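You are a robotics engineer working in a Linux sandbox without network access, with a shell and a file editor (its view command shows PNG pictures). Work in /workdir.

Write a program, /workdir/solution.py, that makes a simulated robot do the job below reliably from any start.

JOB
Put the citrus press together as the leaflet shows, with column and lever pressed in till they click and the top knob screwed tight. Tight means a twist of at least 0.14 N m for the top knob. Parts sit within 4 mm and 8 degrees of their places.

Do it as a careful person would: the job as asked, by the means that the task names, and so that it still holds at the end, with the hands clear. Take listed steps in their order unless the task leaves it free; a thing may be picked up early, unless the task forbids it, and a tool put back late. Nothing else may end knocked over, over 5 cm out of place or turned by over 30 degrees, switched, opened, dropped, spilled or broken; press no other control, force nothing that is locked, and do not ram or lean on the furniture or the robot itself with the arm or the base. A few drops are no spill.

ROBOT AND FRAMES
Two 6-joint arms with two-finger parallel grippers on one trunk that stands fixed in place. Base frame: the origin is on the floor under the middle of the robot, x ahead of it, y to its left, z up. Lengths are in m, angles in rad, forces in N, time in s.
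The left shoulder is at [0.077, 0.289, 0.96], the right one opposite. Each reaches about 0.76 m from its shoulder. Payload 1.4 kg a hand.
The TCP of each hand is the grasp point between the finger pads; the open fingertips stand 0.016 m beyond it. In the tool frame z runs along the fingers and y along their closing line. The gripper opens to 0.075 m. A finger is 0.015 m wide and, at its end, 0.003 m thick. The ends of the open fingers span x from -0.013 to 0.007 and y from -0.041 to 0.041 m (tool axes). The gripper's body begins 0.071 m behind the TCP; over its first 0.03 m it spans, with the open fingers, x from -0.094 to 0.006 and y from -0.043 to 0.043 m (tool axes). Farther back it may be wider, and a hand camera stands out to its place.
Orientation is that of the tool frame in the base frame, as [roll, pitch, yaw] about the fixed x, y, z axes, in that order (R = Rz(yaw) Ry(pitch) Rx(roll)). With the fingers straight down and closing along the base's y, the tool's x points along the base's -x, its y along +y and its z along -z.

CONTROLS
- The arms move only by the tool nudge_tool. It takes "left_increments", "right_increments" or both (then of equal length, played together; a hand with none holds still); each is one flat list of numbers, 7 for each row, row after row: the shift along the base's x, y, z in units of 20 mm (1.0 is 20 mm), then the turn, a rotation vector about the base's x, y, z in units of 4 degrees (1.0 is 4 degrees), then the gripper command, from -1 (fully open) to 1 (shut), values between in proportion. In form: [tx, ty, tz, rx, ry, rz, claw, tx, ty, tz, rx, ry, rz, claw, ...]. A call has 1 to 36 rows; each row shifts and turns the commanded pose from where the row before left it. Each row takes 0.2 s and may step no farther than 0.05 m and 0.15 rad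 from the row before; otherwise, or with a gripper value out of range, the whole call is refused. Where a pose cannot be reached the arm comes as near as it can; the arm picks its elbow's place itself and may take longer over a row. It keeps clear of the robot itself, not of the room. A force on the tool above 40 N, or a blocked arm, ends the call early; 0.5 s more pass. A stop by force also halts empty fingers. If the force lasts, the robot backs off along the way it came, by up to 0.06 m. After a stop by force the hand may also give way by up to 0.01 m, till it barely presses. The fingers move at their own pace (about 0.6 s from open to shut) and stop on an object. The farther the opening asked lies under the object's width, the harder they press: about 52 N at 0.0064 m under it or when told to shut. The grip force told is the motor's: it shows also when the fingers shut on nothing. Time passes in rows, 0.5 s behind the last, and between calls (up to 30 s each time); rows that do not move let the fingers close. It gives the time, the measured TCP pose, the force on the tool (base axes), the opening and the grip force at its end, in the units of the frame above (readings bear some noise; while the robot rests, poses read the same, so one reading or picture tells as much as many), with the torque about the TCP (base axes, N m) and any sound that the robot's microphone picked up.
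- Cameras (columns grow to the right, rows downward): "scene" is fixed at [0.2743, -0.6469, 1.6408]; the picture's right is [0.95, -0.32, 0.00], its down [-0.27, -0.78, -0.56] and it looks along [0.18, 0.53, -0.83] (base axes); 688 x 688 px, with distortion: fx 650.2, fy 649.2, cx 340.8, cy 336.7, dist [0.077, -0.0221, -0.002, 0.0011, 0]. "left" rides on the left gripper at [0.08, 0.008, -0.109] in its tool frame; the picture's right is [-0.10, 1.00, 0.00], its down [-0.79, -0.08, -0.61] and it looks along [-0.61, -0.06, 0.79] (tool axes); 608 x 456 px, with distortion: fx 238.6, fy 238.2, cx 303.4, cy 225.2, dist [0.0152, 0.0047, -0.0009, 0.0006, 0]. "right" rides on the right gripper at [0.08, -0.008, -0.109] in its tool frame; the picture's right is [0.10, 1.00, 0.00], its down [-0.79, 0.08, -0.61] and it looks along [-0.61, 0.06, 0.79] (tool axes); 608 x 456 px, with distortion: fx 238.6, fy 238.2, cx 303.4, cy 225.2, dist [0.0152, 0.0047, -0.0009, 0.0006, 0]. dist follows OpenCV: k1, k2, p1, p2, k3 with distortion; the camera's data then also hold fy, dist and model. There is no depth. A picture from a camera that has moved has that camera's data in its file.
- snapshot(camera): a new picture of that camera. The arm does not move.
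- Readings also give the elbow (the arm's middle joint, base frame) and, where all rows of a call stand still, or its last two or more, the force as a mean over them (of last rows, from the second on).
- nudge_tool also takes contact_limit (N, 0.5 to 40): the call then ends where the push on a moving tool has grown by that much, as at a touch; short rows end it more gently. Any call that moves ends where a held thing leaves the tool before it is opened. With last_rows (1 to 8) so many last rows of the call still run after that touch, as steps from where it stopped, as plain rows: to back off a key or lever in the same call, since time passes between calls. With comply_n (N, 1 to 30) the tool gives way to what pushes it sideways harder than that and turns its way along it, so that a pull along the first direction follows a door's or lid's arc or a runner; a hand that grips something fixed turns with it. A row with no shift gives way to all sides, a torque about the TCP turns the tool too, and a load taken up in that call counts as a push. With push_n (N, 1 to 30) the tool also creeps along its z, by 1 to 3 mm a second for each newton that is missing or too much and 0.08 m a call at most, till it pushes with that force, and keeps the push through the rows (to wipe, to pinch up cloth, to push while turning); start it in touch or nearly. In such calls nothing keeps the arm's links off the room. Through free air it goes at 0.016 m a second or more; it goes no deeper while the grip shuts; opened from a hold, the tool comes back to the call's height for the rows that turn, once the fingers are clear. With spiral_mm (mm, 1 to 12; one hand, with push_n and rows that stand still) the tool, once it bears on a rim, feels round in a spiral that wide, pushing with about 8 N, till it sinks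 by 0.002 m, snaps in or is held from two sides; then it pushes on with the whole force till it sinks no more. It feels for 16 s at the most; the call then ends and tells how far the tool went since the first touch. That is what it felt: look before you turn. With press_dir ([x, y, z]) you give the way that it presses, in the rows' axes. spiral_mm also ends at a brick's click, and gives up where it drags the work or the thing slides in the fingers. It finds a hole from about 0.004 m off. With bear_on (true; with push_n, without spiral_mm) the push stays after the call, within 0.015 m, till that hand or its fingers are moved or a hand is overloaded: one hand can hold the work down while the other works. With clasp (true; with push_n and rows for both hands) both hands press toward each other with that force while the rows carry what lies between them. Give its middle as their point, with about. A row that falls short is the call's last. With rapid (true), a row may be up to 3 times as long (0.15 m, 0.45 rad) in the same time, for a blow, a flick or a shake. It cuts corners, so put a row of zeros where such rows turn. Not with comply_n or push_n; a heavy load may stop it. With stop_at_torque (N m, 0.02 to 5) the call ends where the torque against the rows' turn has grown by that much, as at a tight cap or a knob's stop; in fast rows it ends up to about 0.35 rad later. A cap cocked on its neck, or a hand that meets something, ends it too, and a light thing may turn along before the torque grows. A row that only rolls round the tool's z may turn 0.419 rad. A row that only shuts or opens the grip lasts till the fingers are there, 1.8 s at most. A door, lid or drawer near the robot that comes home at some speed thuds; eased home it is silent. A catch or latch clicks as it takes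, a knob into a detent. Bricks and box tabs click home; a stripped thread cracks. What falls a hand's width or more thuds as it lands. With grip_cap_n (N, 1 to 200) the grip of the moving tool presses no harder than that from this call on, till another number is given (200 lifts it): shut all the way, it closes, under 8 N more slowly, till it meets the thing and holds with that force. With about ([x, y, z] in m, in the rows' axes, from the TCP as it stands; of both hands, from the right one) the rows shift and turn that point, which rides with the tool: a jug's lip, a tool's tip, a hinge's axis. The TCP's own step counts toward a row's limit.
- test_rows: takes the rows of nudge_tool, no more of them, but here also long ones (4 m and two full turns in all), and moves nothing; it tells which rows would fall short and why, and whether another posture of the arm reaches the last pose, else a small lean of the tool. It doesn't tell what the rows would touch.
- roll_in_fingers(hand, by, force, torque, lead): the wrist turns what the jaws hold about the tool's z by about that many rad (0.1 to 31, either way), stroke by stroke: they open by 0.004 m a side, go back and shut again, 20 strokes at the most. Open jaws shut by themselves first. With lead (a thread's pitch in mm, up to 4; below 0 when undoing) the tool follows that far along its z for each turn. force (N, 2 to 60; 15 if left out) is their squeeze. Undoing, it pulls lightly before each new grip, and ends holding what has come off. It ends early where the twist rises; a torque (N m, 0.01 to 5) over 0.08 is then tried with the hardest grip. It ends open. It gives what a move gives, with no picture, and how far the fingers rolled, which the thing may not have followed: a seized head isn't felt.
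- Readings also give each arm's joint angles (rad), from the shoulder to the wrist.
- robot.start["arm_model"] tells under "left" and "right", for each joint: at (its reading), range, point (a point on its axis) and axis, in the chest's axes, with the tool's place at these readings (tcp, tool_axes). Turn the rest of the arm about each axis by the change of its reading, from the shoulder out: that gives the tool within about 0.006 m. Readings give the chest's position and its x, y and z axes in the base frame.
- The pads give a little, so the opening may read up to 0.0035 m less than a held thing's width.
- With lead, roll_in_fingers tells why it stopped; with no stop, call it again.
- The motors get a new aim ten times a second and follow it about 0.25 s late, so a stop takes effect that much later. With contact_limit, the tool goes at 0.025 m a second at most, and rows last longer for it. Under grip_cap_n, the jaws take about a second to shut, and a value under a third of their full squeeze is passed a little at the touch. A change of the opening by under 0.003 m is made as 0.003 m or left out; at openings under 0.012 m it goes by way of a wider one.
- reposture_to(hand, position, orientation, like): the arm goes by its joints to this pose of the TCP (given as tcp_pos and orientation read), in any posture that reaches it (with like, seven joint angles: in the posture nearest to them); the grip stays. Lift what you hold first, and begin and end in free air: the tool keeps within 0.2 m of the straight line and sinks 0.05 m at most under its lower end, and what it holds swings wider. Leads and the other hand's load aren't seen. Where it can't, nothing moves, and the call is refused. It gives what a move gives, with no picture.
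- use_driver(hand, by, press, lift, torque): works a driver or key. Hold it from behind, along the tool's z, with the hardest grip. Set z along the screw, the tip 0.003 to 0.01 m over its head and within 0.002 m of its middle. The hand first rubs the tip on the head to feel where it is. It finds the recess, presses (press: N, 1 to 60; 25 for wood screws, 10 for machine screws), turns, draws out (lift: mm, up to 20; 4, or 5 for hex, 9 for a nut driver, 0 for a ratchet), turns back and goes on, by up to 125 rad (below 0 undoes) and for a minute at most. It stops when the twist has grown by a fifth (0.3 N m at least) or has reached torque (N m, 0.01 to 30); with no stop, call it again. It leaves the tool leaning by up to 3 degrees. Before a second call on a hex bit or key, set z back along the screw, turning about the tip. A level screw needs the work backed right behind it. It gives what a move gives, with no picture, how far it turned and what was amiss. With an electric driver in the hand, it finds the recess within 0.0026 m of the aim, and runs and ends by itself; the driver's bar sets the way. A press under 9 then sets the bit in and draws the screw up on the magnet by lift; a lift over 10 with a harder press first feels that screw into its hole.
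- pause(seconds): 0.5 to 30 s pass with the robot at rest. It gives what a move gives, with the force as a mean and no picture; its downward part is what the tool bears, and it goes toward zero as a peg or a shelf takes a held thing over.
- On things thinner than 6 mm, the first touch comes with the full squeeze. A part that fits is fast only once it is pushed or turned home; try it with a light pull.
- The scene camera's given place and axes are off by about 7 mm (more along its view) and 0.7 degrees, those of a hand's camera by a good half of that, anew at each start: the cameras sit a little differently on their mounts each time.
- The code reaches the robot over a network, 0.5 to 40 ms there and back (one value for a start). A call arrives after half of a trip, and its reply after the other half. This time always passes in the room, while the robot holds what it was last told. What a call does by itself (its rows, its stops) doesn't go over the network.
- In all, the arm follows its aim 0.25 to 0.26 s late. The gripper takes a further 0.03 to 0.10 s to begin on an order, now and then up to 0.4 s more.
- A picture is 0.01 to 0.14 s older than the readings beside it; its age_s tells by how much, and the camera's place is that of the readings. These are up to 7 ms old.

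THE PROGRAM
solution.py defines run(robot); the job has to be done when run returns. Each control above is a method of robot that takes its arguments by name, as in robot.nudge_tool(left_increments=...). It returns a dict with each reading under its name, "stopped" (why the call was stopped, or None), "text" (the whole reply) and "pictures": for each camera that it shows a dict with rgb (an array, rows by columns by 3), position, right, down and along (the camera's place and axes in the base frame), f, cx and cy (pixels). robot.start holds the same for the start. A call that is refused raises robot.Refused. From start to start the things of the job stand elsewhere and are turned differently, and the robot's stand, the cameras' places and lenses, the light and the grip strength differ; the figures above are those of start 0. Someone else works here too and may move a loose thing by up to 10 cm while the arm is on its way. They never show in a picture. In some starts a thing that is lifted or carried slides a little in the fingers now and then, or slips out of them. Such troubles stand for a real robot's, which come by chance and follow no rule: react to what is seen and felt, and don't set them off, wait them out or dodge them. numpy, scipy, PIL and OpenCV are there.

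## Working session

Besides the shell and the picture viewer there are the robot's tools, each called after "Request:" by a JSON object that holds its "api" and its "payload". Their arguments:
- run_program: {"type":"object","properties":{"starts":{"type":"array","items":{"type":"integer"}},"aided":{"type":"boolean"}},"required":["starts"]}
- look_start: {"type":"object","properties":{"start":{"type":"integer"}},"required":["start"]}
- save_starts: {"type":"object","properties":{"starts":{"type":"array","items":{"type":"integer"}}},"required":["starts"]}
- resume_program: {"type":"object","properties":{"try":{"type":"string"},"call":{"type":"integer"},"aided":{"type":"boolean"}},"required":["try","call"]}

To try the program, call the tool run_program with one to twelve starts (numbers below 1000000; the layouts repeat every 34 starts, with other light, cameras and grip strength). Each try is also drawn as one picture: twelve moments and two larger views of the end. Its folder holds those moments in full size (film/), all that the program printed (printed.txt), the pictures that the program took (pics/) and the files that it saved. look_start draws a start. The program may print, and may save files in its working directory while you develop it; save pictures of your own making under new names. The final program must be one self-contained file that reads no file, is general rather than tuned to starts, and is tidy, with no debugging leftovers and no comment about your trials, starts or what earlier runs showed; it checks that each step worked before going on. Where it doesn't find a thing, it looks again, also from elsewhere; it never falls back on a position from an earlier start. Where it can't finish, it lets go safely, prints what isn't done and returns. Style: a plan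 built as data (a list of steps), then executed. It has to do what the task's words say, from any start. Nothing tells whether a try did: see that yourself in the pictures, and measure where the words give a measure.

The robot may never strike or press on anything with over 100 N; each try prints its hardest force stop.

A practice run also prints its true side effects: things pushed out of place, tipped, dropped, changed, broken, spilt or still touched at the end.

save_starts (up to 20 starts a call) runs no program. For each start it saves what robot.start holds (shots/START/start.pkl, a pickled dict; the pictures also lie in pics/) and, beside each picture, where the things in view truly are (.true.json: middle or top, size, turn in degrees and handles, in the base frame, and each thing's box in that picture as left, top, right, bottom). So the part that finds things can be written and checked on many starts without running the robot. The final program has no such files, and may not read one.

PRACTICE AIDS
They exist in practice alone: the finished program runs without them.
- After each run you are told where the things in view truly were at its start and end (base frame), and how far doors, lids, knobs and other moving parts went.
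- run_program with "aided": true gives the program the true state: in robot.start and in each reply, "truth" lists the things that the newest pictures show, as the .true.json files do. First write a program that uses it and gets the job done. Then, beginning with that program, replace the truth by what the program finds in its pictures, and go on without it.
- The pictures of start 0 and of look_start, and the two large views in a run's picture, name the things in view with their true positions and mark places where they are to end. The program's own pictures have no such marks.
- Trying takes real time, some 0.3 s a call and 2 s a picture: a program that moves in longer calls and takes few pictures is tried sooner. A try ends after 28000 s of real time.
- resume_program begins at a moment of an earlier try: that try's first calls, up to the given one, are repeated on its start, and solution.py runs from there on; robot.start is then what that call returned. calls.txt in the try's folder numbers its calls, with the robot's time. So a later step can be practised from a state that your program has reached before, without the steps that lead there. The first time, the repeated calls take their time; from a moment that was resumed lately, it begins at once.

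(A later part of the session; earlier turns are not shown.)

```bash
cd /workdir; R=$(ls -d runs/* | tail -1); tail -n +10 $R/log.txt | cut -c1-170 | grep -v " look"; grep -B4 -A3 reach $R/moves.txt | cut -c1-200
```

```text
  32.1 {'base': array([-0.2, -0.3, -0. ,  0.1]), 'cup': array([ 0.2, -0.9, -0. , -0.3]), 'spacer': array([ 0.1, -0.5, -0.1, -0.3]), 'ring arm': array([ 0.4, -0.2, -0. , -
  32.1 ===== column
  32.1 best column left cost 0.7 final True w 20 at [  0.  -19.  108.8] pick (-89, -25) place (6, 65) [519.5 -66.6] cpu 0.2 calls 0
  41.7 settle True [ 0.7 -0.3  0.6  0.1  0.2  0.3] bias [0. 0. 0. 0. 0. 0.] cpu 0.0 calls 0
  44.2 take column opening 19.7 inhand [-0.   1.3  0.   0.1  0.   0. ] F [ 0.8 -1.4 -5.3] dz 10.6 cpu 1.1 calls 9
  44.2 best column left cost 0.1 final True w 20 at [ -0.  -17.7 108.8] pick (-89, -25) place (6, 65) [519.5 -66.6] cpu 0.0 calls 0
  58.2 watch True [   6.  -219.2   20.6] cpu 0.3 calls 1
  60.4 settle True [0.4 0.1 0.4 0.2 0.4 0.1] bias [  0.2   7.3 -10.6   4.2   2.3  -6.3] cpu 0.0 calls 2
  62.2   z 15 off [-1.2 -0.3 16.   0.3  0.4  0.1] F [ 1.6 -1.1 -0.4]
  63.5   z -5 off [1.3 0.  1.6 0.2 0.  0.1] F [ 1.6 -4.2  1. ]
  63.5   REPLY 30 {'left hand out of reach, approached as far as the arm can': "row 1 (row 1: the arm can't take that pose from this posture; short by 0.0 m and 0.052 rad
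  66.7   z 0 off [ 0.1 -0.4  1.4  0.1  0.4 -0.9] F 
  84.7 settle True [ 0.7 -0.  -0.5 -0.4 -0.1 -0.2] bias [ 0.7  0.4 -2.5  1.4 -1.8  0.5] cpu 0.0 calls 4
  89.5   REPLY 48 {'heard': 'snap'}
  95.5 clicked True
  95.5   TRUTH column [0.519, -0.066, 0.866] 8.0 0 [0.758, 0.974] {}
  96.8 CHECKPOINT column 56
  96.8 ===== cup
  96.8 best cup right cost 0.3 final True w 56 at [-0.  2. 36.] pick (48, 45) place (36, 45) [439.8 -75.1] cpu 1.6 calls 0
 107.7 settle True [-0.4  0.7 -0.4 -0.1  0.2 -0.1] bias [ 0.7  0.4 -2.5  1.4 -1.8  0.5] cpu 0.0 calls 0
 110.9 take cup opening 54.8 inhand [ 0.  -0.4 -2.3  2.8  0.2  0.1] F [ 0.2  0.  -3.2] dz 6.7 cpu 1.2 calls 9
 110.9 best cup right cost 0.0 final True w 56 at [ 0.   1.6 33.7] pick (48, 44) place (36, 42) [439.9 -75.1] cpu 0.0 calls 0
 119.2 watch True [-136.6  227.6   79. ] cpu 0.2 calls 1
 125.7 settle False [-1.1  0.2 -0.4 -0.   0.   0.1] bias [ 0.4 -1.7  3.1 -9.1  1.2  1.9] cpu 0.0 calls 8
 127.0   z -4 off [ 1.8  1.3  0.1  0.5 -0.6  0. ] F [-0.9 -0.6  1.5]
 127.7   z -5 off [ 2.2  1.1 -0.1  0.5 -0.6 -0. ] F [-2.6 -2.2  2.9]
 130.0   z 0 off [ 1.3  1.5  0.  -0.1 -0.1  0. ] F 
 130.0   TRUTH cup [0.441, -0.074, 0.784] -115.0 0 [0.758, 0.81] {}
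 131.7 CHECKPOINT cup 87
 131.7 ===== spacer
 131.7 best spacer right cost 0.8 final True w 30 at [-0.  20.5 30. ] pick (10, 55) place (7, 55) [519.5 -66.5] cpu 0.1 calls 0
 143.3 settle True [ 0.7  0.9  0.8  0.3 -0.2 -0.1] bias [ -2.3  -0.9   3.4 -10.    2.7  -0.6] cpu 0.0 calls 1
 146.3 take spacer opening 29.2 inhand [ 0.  -0.7  1.3  0.8 -0.1  0. ] F [-0.1  0.8 -1.9] dz 5.5 cpu 0.9 calls 11
 146.3 best spacer right cost 0.2 final True w 30 at [ 0.  19.8 31.3] pick (10, 55) place (7, 54) [519.4 -66.5] cpu 0.0 calls 0
 156.1 watch True [  7.9 207.8  66. ] cpu 0.1 calls 1
 158.8 settle True [-0.   0.5  0.2  0.1 -0.   0.2] bias [-2.2 -1.2  5.9 -7.4  4.2 -2.1] cpu 0.0 calls 3
 160.6   TRUTH spacer [0.521, -0.065, 0.981] -82.0 1 [0.961, 1.001] {}
 160.6   TRUTH column [0.519, -0.066, 0.866] 8.0 0 [0.758, 0.974] {}
 160.6   z 165 off [  1.8   0.4 175.1   0.6  -1.2  -0. ] F [-6.8 -3.4  2.9]
 167.5 settle True [0.5 0.2 0.6 0.3 0.1 0.1] bias [ 0.  -2.   4.7 -6.4 -1.7  0.5] cpu 0.0 calls 8
 169.2   TRUTH spacer [0.525, -0.063, 0.983] -81.0 2 [0.962, 1.004] {}
 169.2   TRUTH column [0.519, -0.066, 0.866] 8.0 0 [0.758, 0.974] {}
 169.2   z 165 off [  5.1   3.4 177.1   1.   -1.8   0.1] F [-1.9 -0.4  3. ]
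 173.2 settle True [ 0.  -0.4 -0.  -0.   0.1 -0.2] bias [-0.7 -1.4  5.4 -2.5  0.6 -0.5] cpu 0.0 calls 4
 174.9   TRUTH spacer [0.525, -0.063, 0.983] -80.0 2 [0.962, 1.004] {}
 174.9   TRUTH column [0.519, -0.066, 0.866] 8.0 0 [0.758, 0.974] {}
 174.9   z 165 off [  5.1   2.6 176.3   0.7  -1.4  -0. ] F [-1.1 -0.4  5.2]
 179.6 settle True [ 0.4  0.4  1.1 -0.1 -0.3 -0. ] bias [  0.2  -1.7  10.7 -15.8  -2.7  -0.7] cpu 0.0 calls 5
 181.3   TRUTH spacer [0.525, -0.064, 0.983] -80.0 2 [0.962, 1.004] {}
 181.3   TRUTH column [0.519, -0.066, 0.866] 8.0 0 [0.758, 0.974] {}
 181.3   z 165 off [  5.1   2.  176.2   0.9  -1.6  -0.1] F [-1.2 -0.3  3.8]
26 26 l 1 [-0.879  0.803  1.37   0.153  0.88  -0.566] dq [ -1.8  -4.4 -25.  -12.3  20.9  -7.6] F [ 3.4 -4.6 -2.2  0.1  0.1 -0.1] op 19.7 
27 27 l 1 [-0.876  0.803  1.355  0.168  0.877 -0.565] dq [ -1.8 -14.2 -11.1 -35.8  21.4   0.8] F [-0.9  0.5 -2.3 -0.   0.   0.1] op 19.7 
28 28 l 6 [-0.879  0.826  1.373  0.13   0.88  -0.565] dq [ -0.8  -6.5  -2.6 -44.3  20.5   1.8] F [ 1.6 -1.1 -0.4  0.1  0.1 -0. ] op 19.7 
29 29 l 4 [-0.877  0.852  1.395  0.073  0.881 -0.559] dq [ -1.5   1.9   0.3 -45.5  18.   -5.1] F [ 1.6 -4.2  1.   0.1  0.3  0. ] op 19.7 
30 30 l 1 [-0.877  0.852  1.394  0.075  0.881 -0.558] dq [ -1.2   1.5   0.3 -48.   18.1  -6.2] F [ 0.6  0.  -0.7  0.  -0.  -0. ] op 33.5 left hand out of reach, approached as far as the arm can
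31 31 l 4 [-0.965  0.731  1.462  0.209  0.944 -0.654] dq [-10.2 -20.   53.7 -29.4  13.1 -11.1] F [ 2.9 -2.8 -0.9 -0.  -0.1 -0. ] op 33.5 
34 34 l 28 [ 0.306 -0.431  1.87   1.41   0.016 -0.041] dq [ 46.9 -23.7  28.   -6.3 -20.5  44.7] F [ 0.6 -1.1 -1.3  0.1  0.   0.1] op 33.5 
35 35 r 1 [ 0.007  0.845  1.427  0.776  1.227 -1.536] dq [ 1.4  2.1 -0.4  4.1  1.9 -3.5] F [ 0.8 -0.4  1.3 -0.  -0.  -0. ] op 21.9 
```

```bash
cd /workdir; ls; wc -l src/*.py dev/*.py
```

```text
dev
pics
runs
shots
solution.py
src
start0
v
   213 src/a_geom.py
   246 src/b_view.py
    23 src/c_hand.py
   141 src/d_arm.py
   131 src/e_parts.py
   138 src/f_belief.py
   120 src/g_room.py
   174 src/g_ways.py
   194 src/h_rig.py
   107 src/j_hands.py
   150 src/k_fitter.py
    20 dev/aid.py
    30 dev/boxcal.py
     8 dev/build.py
    55 dev/cadm.py
    59 dev/cfit.py
    10 dev/crops.py
    30 dev/e1.py
    28 dev/e2.py
    21 dev/e3.py
     6 dev/e4.py
    32 dev/e5.py
    37 dev/e6.py
    19 dev/e7.py
     8 dev/e8.py
    46 dev/efit.py
     7 dev/fr.py
    32 dev/gfit.py
    88 dev/hook.py
    25 dev/kin.py
    40 dev/lib.py
    12 dev/mont.py
    29 dev/sfit.py
     9 dev/show.py
    19 dev/stats.py
    14 dev/t1.py
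    11 dev/t2.py
    11 dev/t3.py
    14 dev/t4.py
    16 dev/t5.py
    27 dev/t6.py
     5 dev/t7.py
    15 dev/t8.py
    17 dev/t9.py
    79 dev/x0.py
  2516 total
```

```bash
cd /workdir; cat src/a_geom.py src/b_view.py
```

```text
import itertools
from dataclasses import dataclass
from functools import cached_property, lru_cache

import cv2
import numpy as np
from scipy import ndimage
from scipy.spatial.transform import Rotation

MM = 1e-3
DEG = np.pi / 180
UP = np.array([0.0, 0.0, 1.0])
HANDS = ("left", "right")
TABLE_TOP = 0.74


# ---------------------------------------------------------------- poses

def spin(vector):
    return cv2.Rodrigues(np.asarray(vector, float))[0]


def turn_of(matrix):
    return Rotation.from_matrix(matrix).as_rotvec()


def pose(place=(0, 0, 0), axes=None):
    out = np.eye(4)
    out[:3, 3] = place
    if axes is not None:
        out[:3, :3] = axes
    return out


def rot_x(angle):
    return pose(axes=spin((angle, 0, 0)))


def rot_y(angle):
    return pose(axes=spin((0, angle, 0)))


def rot_z(angle):
    return pose(axes=spin((0, 0, angle)))


def shift(x=0.0, y=0.0, z=0.0):
    return pose((x, y, z))


def inv(T):
    return pose(-T[:3, :3].T @ T[:3, 3], T[:3, :3].T)


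def carry(T, points):
    return np.asarray(points) @ T[:3, :3].T + T[:3, 3]


def nudged(T, twist):
    """T shifted by twist[:3] and turned about its own origin by twist[3:], both in the outer axes."""
    return pose(T[:3, 3] + twist[:3], spin(twist[3:]) @ T[:3, :3])


def twist_between(A, B):
    return np.r_[B[:3, 3] - A[:3, 3], turn_of(B[:3, :3] @ A[:3, :3].T)]


def gap(A, B):
    twist = twist_between(A, B)
    return np.linalg.norm(twist[:3]), np.linalg.norm(twist[3:])


def heading(T):
    return np.arctan2(T[1, 0], T[0, 0])


def wrap(angle):
    return (angle + np.pi) % (2 * np.pi) - np.pi


def skew(v):
    return np.array([[0, -v[2], v[1]], [v[2], 0, -v[0]], [-v[1], v[0], 0]])


def unit(v):
    return v / (np.linalg.norm(v, axis=-1, keepdims=True) + 1e-15)


# ---------------------------------------------------------------- meshes (built in mm)

def oblong(half_x, half_y, radius, z, x=0.0, y=0.0, facets=3):
    quarter = np.linspace(0, np.pi / 2, facets + 1)
    ring = [(x + sx * (half_x - radius) + radius * np.cos(a), y + sy * (half_y - radius) + radius * np.sin(a), z)
            for k, (sx, sy) in enumerate(((1, 1), (-1, 1), (-1, -1), (1, -1))) for a in quarter + k * np.pi / 2]
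    return np.array(ring)


def lathe(profile, x=0.0, y=0.0, facets=36):
    a = np.arange(facets) * 2 * np.pi / facets
    return [np.c_[x + r * np.cos(a), y + r * np.sin(a), np.full(facets, float(z))] for r, z in profile]


def wire(radius, gauge, turns, low, high):
    around, run = np.arange(8) * np.pi / 4, np.linspace(0, 1, int(20 * turns) + 1)
    out = radius + gauge * np.cos(around)
    return [np.c_[out * np.cos(a), out * np.sin(a), z - gauge * np.sin(around)]
            for a, z in zip(run * turns * 2 * np.pi, low + run * (high - low))]


def bevelled(half_x, half_y, radius, low, high, bevel, x=0.0, y=0.0, facets=3, foot=None):
    """The rings of a block's outer wall, from the bottom up, with rounded upper and lower edges."""
    foot = bevel if foot is None else foot
    a = np.array([0, 0.5, 1]) * np.pi / 2
    steps = [(foot * (1 - np.sin(t)), low + foot * (1 - np.cos(t))) for t in a] if foot else [(0, low)]
    steps += [(bevel * (1 - np.cos(t)), high - bevel * (1 - np.sin(t))) for t in a]
    return [oblong(half_x - d, half_y - d, max(radius - d, 0.3), z, x, y, facets) for d, z in steps]


def capped(rings):
    return [0 * rings[0] + rings[0].mean(0)] + rings + [0 * rings[-1] + rings[-1].mean(0)]


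def sleeve(half, bore, radius, low, high, bevel, foot=None):
    hole = [oblong(bore, bore, 0, z) for z in (high, low)]
    return hole[1:] + bevelled(half, half, radius, low, high, bevel, foot=foot) + hole


class Mesh:
    """Closed surfaces, each lofted through a list of rings. The coarser their grain, the longer a stretch makes an edge;
    a fold shows as a line where its cosine is under `fold`."""

    def __init__(self, *lofts, grain=1, fold=0.62):
        self.grain, points, faces = grain, [], []
        for rings in lofts:
            n, first = len(rings[0]), sum(map(len, points))
            k = np.arange(n)
            for i in range(len(rings) - 1):
                a, b = first + i * n + k, first + i * n + (k + 1) % n
                faces += [np.c_[a, b, b + n], np.c_[a, b + n, a + n]]
            points += list(rings)
        self.points = np.vstack(points) * MM
        _, index, back = np.unique(np.round(self.points, 7) + 0.0, axis=0, return_index=True, return_inverse=True)
        faces = index[back.ravel()][np.vstack(faces)]
        corners = self.points[faces]
        normals = np.cross(corners[:, 1] - corners[:, 0], corners[:, 2] - corners[:, 0])
        area = np.linalg.norm(normals, axis=1)
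        keep = area > 1e-11
        self.faces, self.normals, self.area = faces[keep], unit(normals[keep]), area[keep] / 2
        sides = np.sort(self.faces[:, [0, 1, 1, 2, 2, 0]].reshape(-1, 2), axis=1)
        order = np.lexsort(sides.T)
        twin = np.flatnonzero((sides[order][1:] == sides[order][:-1]).all(1))
        beside = np.c_[order[twin], order[twin + 1]] // 3
        bend = (self.normals[beside[:, 0]] * self.normals[beside[:, 1]]).sum(1)
        bent = bend < 0.99995
        self.edges, self.beside, self.crease = sides[order[twin]][bent], beside[bent], bend[bent] < fold
        self.low, self.high = self.points.min(0), self.points.max(0)
        self.centre = (self.low + self.high) / 2
        self.radius = np.linalg.norm(self.points - self.centre, axis=1).max()

    def facing(self, eye):
        return ((eye - self.points[self.faces[:, 0]]) * self.normals).sum(1) > 0

    def contour(self, eye):
        """The edges that draw a line as seen from the eye: outlines and sharp creases."""
        front = self.facing(eye)[self.beside]
        return self.edges[(front[:, 0] != front[:, 1]) | (front[:, 0] & self.crease)]

    def hides(self, eye, points, slack=0.6 * MM):
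        """Which of the points lie behind this mesh as seen from the eye."""
        rays = points - eye
        length = np.linalg.norm(rays, axis=1)
        rays = rays / length[:, None]
        near = np.linalg.norm(np.cross(rays, self.centre - eye), axis=1) < self.radius
        hidden = np.zeros(len(points), bool)
        front = self.facing(eye)
        if near.any() and front.any():
            corners = self.points[self.faces[front]] - eye
            inside = np.ones((near.sum(), front.sum()), bool)
            for i in range(3):
                inside &= rays[near] @ unit(np.cross(corners[:, i], corners[:, (i + 1) % 3])).T < -1e-7
            ray, face = np.nonzero(inside)
            ray, normals = np.flatnonzero(near)[ray], self.normals[front][face]
            reach = (corners[face, 0] * normals).sum(1) / (rays[ray] * normals).sum(1)
            hidden[ray[(reach > 0) & (reach < length[ray] - slack)]] = True
        return hidden


class Solid:
    """The distance from a body given by lofts of level rings, looked up in a grid."""

    def __init__(self, lofts, cell=1.0, margin=16.0):
        corners = np.vstack([ring for rings in lofts for ring in rings])
        low, high = corners.min(0) - margin, corners.max(0) + margin
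        filled = np.zeros(np.ceil((high - low) / cell).astype(int) + 1, bool)
        for level in range(filled.shape[2]):
            z = low[2] + level * cell + 0.013
            for rings in lofts:
                layer = np.zeros(filled.shape[:2], np.uint8)
                for a, b in zip(rings, rings[1:]):
                    if (a[0, 2] < z) != (b[0, 2] < z):
                        cut = a + (b - a) * (z - a[0, 2]) / (b[0, 2] - a[0, 2])
                        outline = np.round(((cut - low)[:, 1::-1] * 3 / cell + 1) * 16).astype(np.int32)
                        fine = np.zeros(3 * np.array(layer.shape), np.uint8)
                        layer ^= cv2.fillPoly(fine, [outline], 1, shift=4)[1::3, 1::3]
                filled[..., level] |= layer > 0
        cells = ndimage.distance_transform_edt(~filled) - 0.5
        self.grid, self.low, self.cell = (cells * cell * MM).astype(np.float32), low * MM, cell * MM

    def distance(self, points):
        cells = (points - self.low) / self.cell
        inside = np.clip(cells, 0, np.array(self.grid.shape) - 1)
        i, j, k = np.moveaxis((inside + 0.5).astype(int), -1, 0)
        return self.grid[i, j, k] + 0.8 * self.cell * np.linalg.norm(cells - inside, axis=-1)


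# ---------------------------------------------------------------- pictures

class View:
    """One picture with its lens, and the edge maps drawn from it."""

    def __init__(self, camera, picture):
        self.camera = camera
        self.rgb = np.asarray(picture["rgb"], np.float32)
        self.height, self.width = self.rgb.shape[:2]
        self.focal = np.array([picture["f"], picture.get("fy", picture["f"])])
        self.middle = np.array([picture["cx"], picture["cy"]])
        self.lens = np.asarray(picture.get("dist", np.zeros(5)), float)
        u, _, vt = np.linalg.svd(np.array([picture[k] for k in ("right", "down", "along")]).T)
        self.told = pose(picture["position"], u @ vt)
        self.pose = self.told
        self.blocked = np.full((self.height, self.width), 9.0, np.float32)
        r, g, b = np.moveaxis(np.log(self.rgb + 22), 2, 0)
        chroma = cv2.GaussianBlur(np.dstack([2.2 * (r - g), 1.2 * (g - b)]), (0, 0), 0.8)
        self.tones = np.dstack([cv2.GaussianBlur(0.4 * r + 0.45 * g + 0.15 * b, (0, 0), 0.55), chroma])
        self.light = cv2.GaussianBlur(((self.rgb + 14) / 269) ** 2.4, (0, 0), 0.55)
        self.maps = {}

    def pixels(self, local):
        depth = np.maximum(local[..., 2], 0.01)
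        x, y = local[..., 0] / depth, local[..., 1] / depth
        k1, k2, p1, p2, k3 = self.lens
        r2 = np.minimum(x * x + y * y, 2.8 if self.camera != "scene" else 1.0)
        gain = 1 + r2 * (k1 + r2 * (k2 + r2 * k3))
        bent = np.stack([x * gain + 2 * p1 * x * y + p2 * (r2 + 2 * x * x),
                         y * gain + p1 * (r2 + 2 * y * y) + 2 * p2 * x * y], -1)
        return bent * self.focal + self.middle

    def project(self, points):
        return self.pixels(carry(inv(self.pose), points))

    def depth(self, points):
        return (points - self.pose[:3, 3]) @ self.pose[:3, 2]

    def cells(self, pixels):
        return np.moveaxis(np.round(np.clip(pixels, 0, [self.width - 1, self.height - 1])).astype(int), -1, 0)

    def shows(self, points, border=3):
        pixels, depth = self.project(points), self.depth(points)
        u, v = self.cells(pixels)
        inside = ((pixels >= border) & (pixels < [self.width - border, self.height - border])).all(-1)
        return inside & (depth > 0.02) & (depth < self.blocked[v, u])

    def block(self, pieces, balls):
        """Note how far one sees at each pixel before the robot's own meshes and balls are in the way."""
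        patches = []
        for mesh, T in pieces:
            corners = carry(T, mesh.points)[mesh.faces]
            depth = self.depth(corners)
            ahead = depth.max(1) > 0.012
            patches += zip(depth[ahead].min(1), self.project(corners[ahead]))
        around = np.arange(12) * np.pi / 6
        for centre, radius in zip(*balls):
            ray = unit(centre - self.pose[:3, 3])
            side = unit(np.cross(ray, self.pose[:3, 1] + 0.01))
            if self.depth(centre) > radius:
                rim = centre + 1.1 * radius * (np.outer(np.cos(around), side) + np.outer(np.sin(around), np.cross(ray, side)))
                patches.append((self.depth(centre) - radius, self.project(rim)))
        self.blocked[:] = 9.0
        for depth, outline in sorted(patches, key=lambda patch: -patch[0]):
            cv2.fillConvexPoly(self.blocked, np.round(np.clip(outline, -3000, 3000)).astype(np.int32), float(depth))
        self.blocked = cv2.erode(self.blocked, cv2.getStructuringElement(cv2.MORPH_ELLIPSE, (7, 7)))

    def edge_maps(self, spread):
        """How clearly an edge runs past each pixel, for eight directions of its normal."""
        if 0 not in self.maps:
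            gx, gy = (cv2.Sobel(self.tones, cv2.CV_32F, *d) / 8 for d in ((1, 0), (0, 1)))
            xx, xy, yy = (cv2.GaussianBlur((a * b).sum(2), (0, 0), 0.6) for a, b in ((gx, gx), (gx, gy), (gy, gy)))
            size = np.sqrt((xx - yy) ** 2 + 4 * xy * xy) + 1e-9
            clear = size / (size + 0.035 ** 2) * size / (xx + yy + 1e-9)
            self.maps[0] = np.stack([
                clear * np.maximum(((xx - yy) * np.cos(a) + 2 * xy * np.sin(a)) / size, 0) ** 2
                for a in np.arange(8) * np.pi / 4]).astype(np.float32)
        if spread not in self.maps:
            disc = cv2.getStructuringElement(cv2.MORPH_ELLIPSE, (2 * spread + 1,) * 2)
            self.maps[spread] = np.stack([cv2.GaussianBlur(cv2.dilate(m, disc), (0, 0), 0.7 * spread)
                                          for m in self.maps[0]])
        return self.maps[spread]

    def trace(self, mesh, T, covers=(), spacing=3.0):
        """Points along the lines that the mesh at pose T draws in this picture, as a Trace."""
        eye = carry(inv(T), self.pose[:3, 3])
        edges = mesh.contour(eye)
        ends = self.project(carry(T, mesh.points[edges]))
        length = np.minimum(np.linalg.norm(ends[:, 1] - ends[:, 0], axis=1), 900) + 1e-9
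        total = np.cumsum(length)
        run = np.arange(spacing / 2, total[-1] if len(total) else 0, spacing)
        which = np.searchsorted(total, run)
        part = 1 - (total[which] - run) / length[which]
        edges = edges[which]
        a, b = mesh.points[edges[:, 0]], mesh.points[edges[:, 1]]
        trace = Trace(points=a + (b - a) * part[:, None], along=unit(b - a), edges=edges, part=part)
        world = carry(T, trace.points)
        keep = self.shows(world)
        for cover, at in [(mesh, T), *covers]:
            if keep.any():
                back = inv(at)
                keep[keep] = ~cover.hides(carry(back, self.pose[:3, 3]), carry(back, world[keep]))
        return trace.only(keep)

    def place(self, trace, T):
        """A trace's pixels and edge normals, and how the pixels move with a twist of the mesh about T's origin."""
        world = carry(T, trace.points)
        local = carry(inv(self.pose), world)
        pixels = self.pixels(local)
        slope = np.stack([(self.pixels(local + d) - pixels) / 1e-5 for d in self.pose[:3, :3] * 1e-5], -1)
        along = unit(np.einsum("nij,nj->ni", slope, trace.along @ T[:3, :3].T))
        return pixels, along[:, ::-1] * [1, -1], np.dstack([slope, np.cross((world - T[:3, 3])[:, None], slope)])

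    def strength(self, pixels, normals, spread):
        """How clearly an edge with the given normal runs within the spread of each pixel."""
        bins = np.round(np.arctan2(normals[..., 1], normals[..., 0]) * 8 / np.pi).astype(int) % 8
        u, v = self.cells(pixels)
        return self.edge_maps(spread)[bins, v, u]

    def crossings(self, pixels, normals, reach, width=1):
        """The edges met along each normal, in a band of some width: their offsets in pixels and their clearness (four each)."""
        steps = np.arange(-reach - 2.5, reach + 2.6, 0.5)
        line = pixels[:, None] + steps[:, None] * normals[:, None]
        along = (normals[:, ::-1] * [1, -1])[:, None]
        band, light = (np.array([cv2.remap(layer, (line + 1.2 * k * along).astype(np.float32), None, cv2.INTER_CUBIC,
                                           borderMode=cv2.BORDER_REPLICATE) for k in range(-width, width + 1)])
                       for layer in (self.tones, self.light))
        mean, light = band.mean(0)[:, 3:-3], light.mean(0)
        rise = np.linalg.norm(mean[:, 2:] - mean[:, :-2], axis=2)
        slant = np.linalg.norm(band[-width:].mean(0) - band[:width].mean(0), axis=2)[:, 5:-5] / (1.2 * width + 1.2)
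        mid = rise[:, 1:-1]
        clear = mid ** 2 / (mid ** 2 + 0.04 ** 2) * np.exp(-3 * (slant / (mid + 1e-6)) ** 2) * np.minimum(mid / 0.25, 1) ** 0.3
        clear *= (mid > rise[:, :-2]) & (mid >= rise[:, 2:]) & (mid > 0.015)
        best = np.argsort(-clear, axis=1)[:, :4]
        clear = np.take_along_axis(clear, best, 1)
        return np.where(clear > 0, steps[0] + 0.5 * steepest(light, best + 5), 0), clear


def steepest(light, near):
    """Where profiles of linear light are steepest near the given samples. A lens blurs in linear light, so edges lie there."""
    rows, window = np.arange(len(light))[:, None, None], near[..., None] + np.arange(-4, 5)
    slope = light[rows, window + 1] - light[rows, window - 1]
    slope = (slope * (slope[:, :, 4] / (light[rows[..., 0], near] + 0.01) ** 2)[:, :, None]).sum(-1)
    left, mid, right = slope[..., :-2], slope[..., 1:-1], slope[..., 2:]
    peak = (mid >= left) & (mid >= right)
    places = np.arange(-3, 4) + np.where(peak, 0.5 * (left - right) / np.minimum(left - 2 * mid + right, -1e-12), 9)
    place = np.take_along_axis(places, abs(places).argmin(-1)[..., None], -1)[..., 0]
    return near + np.where(peak.any(-1), place, np.sign(right - left)[..., 3])


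class Trace:
    def __init__(self, **columns):
        self.__dict__.update(columns)

    def __len__(self):
        return len(self.points)

    def only(self, keep):
        return Trace(**{name: column[keep] for name, column in self.__dict__.items()})


def matched(offsets, clear, width):
    """For each point the likeliest offset and its weight, for a model that is right to within the width."""
    vote = clear * np.exp(-0.5 * (offsets / width) ** 2)
    best = vote.argmax(1)[:, None]
    return np.take_along_axis(offsets, best, 1)[:, 0], vote.max(1) / (vote.sum(1) + 0.12)


def lever_arm(offset):
    """Turns a twist about one point into the same twist about a point at this offset from it."""
    return np.block([[np.eye(3), -skew(offset)], [np.zeros((3, 3)), np.eye(3)]])


def spread_of(shifts, turns):
    return np.diag(np.r_[np.broadcast_to(shifts, 3) * MM, np.broadcast_to(turns, 3) * DEG] ** 2)


class Fit:
    """The twist that lays a mesh's lines onto a picture's edges, given where the mesh is expected and how surely."""

    def __init__(self, view, mesh, T, doubt, covers=()):
        self.view, self.mesh, self.expected, self.doubt, self.covers = view, mesh, T, doubt, covers
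        self.twist, self.left, self.support, self.surprise, self.seen = np.zeros(6), doubt, 0.0, 0.0, 0
        self.prior = np.linalg.inv(doubt)
        self.trace = view.trace(mesh, T, covers)
        if len(self.trace) < 12:
            return
        self.seen = len(self.trace)
        pixels, normals, motion = view.place(self.trace, T)
        across = np.einsum("ni,nij->nj", normals, motion)
        blur = np.sqrt(np.percentile(np.einsum("ni,ij,nj->n", across, doubt, across), 85))
        starts = self.guesses(pixels, normals, motion, blur) if blur > 1.3 else [self.twist]
        tries = [self.refined(twist, self.trace, (2.0, 1.2, 0.8)) for twist in starts]
        twist = max(tries, key=lambda one: one[2] - self.penalty(one[0]))[0]
        self.trace = view.trace(mesh, nudged(T, twist), covers, 2.5)
        self.seen = len(self.trace)
        if self.seen >= 12:
            self.twist, self.left, self.support = self.refined(twist, self.trace, (1.2, 0.9, 0.8, 0.8))
            self.surprise = np.sqrt(self.twist @ self.prior @ self.twist)

    @property
    def pose(self):
        return nudged(self.expected, self.twist)

    def penalty(self, twists):
        return 0.006 * np.einsum("...i,ij,...j->...", twists, self.prior, twists)

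    def guesses(self, pixels, normals, motion, blur):
        """A few twists to start from, found by drawing ever closer round the best of many."""
        chance = np.random.default_rng(0)
        some = slice(None, None, 1 + len(pixels) // 150)
        root = np.linalg.cholesky(self.doubt)
        kept, scale = np.zeros((1, 6)), 1.5
        while True:
            count = 4000 if blur * scale > 12 else 900
            twists = np.vstack([kept, kept[chance.integers(len(kept), size=count)] + scale * chance.normal(size=(count, 6)) @ root.T])
            moved = pixels[some] + np.einsum("nij,kj->kni", motion[some], twists)
            spread = int(np.clip(blur * scale / 3.5, 1, 6))
            order = np.argsort(self.penalty(twists) - self.view.strength(moved, normals[some], spread).mean(1))[:250]
            chosen = [order[0]]
            for k in order:
                apart = np.sqrt((((moved[chosen] - moved[k]) * normals[some]).sum(2) ** 2).mean(1))
                if apart.min() > 0.9 * spread and len(chosen) < 8:
                    chosen.append(k)
            kept, scale = twists[chosen], scale / 2.6
            if blur * scale < 1.2:
                return [np.zeros(6), *kept[:4]]

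    def refined(self, twist, trace, widths):
        centre = carry(self.expected, trace.points.mean(0))
        away = centre - self.view.pose[:3, 3]
        floor = spread_of(0.1 + 0.4 * np.linalg.norm(away), 0.15)
        floor[:3, :3] += np.outer(away, away) * 0.004 ** 2
        back = lever_arm(self.expected[:3, 3] - centre)
        for width in widths:
            pixels, normals, motion = self.view.place(trace, nudged(self.expected, twist))
            offsets, clear = self.view.crossings(pixels, normals, int(2 * width + 1.5), self.mesh.grain)
            miss, weight = matched(offsets, clear, width)
            rows = np.einsum("ni,nij->nj", normals, motion)
            weighted = rows.T * weight / (1.5 * max(width, 1) ** 2)
            soften = np.linalg.inv(np.eye(6) + weighted @ rows @ back @ floor @ back.T)
            left = np.linalg.inv(self.prior + soften @ weighted @ rows)
            twist = left @ soften @ weighted @ (miss + rows @ twist)
        return twist, (left + left.T) / 2, (clear * np.exp(-0.5 * (offsets / 0.9) ** 2)).max(1).mean()
```

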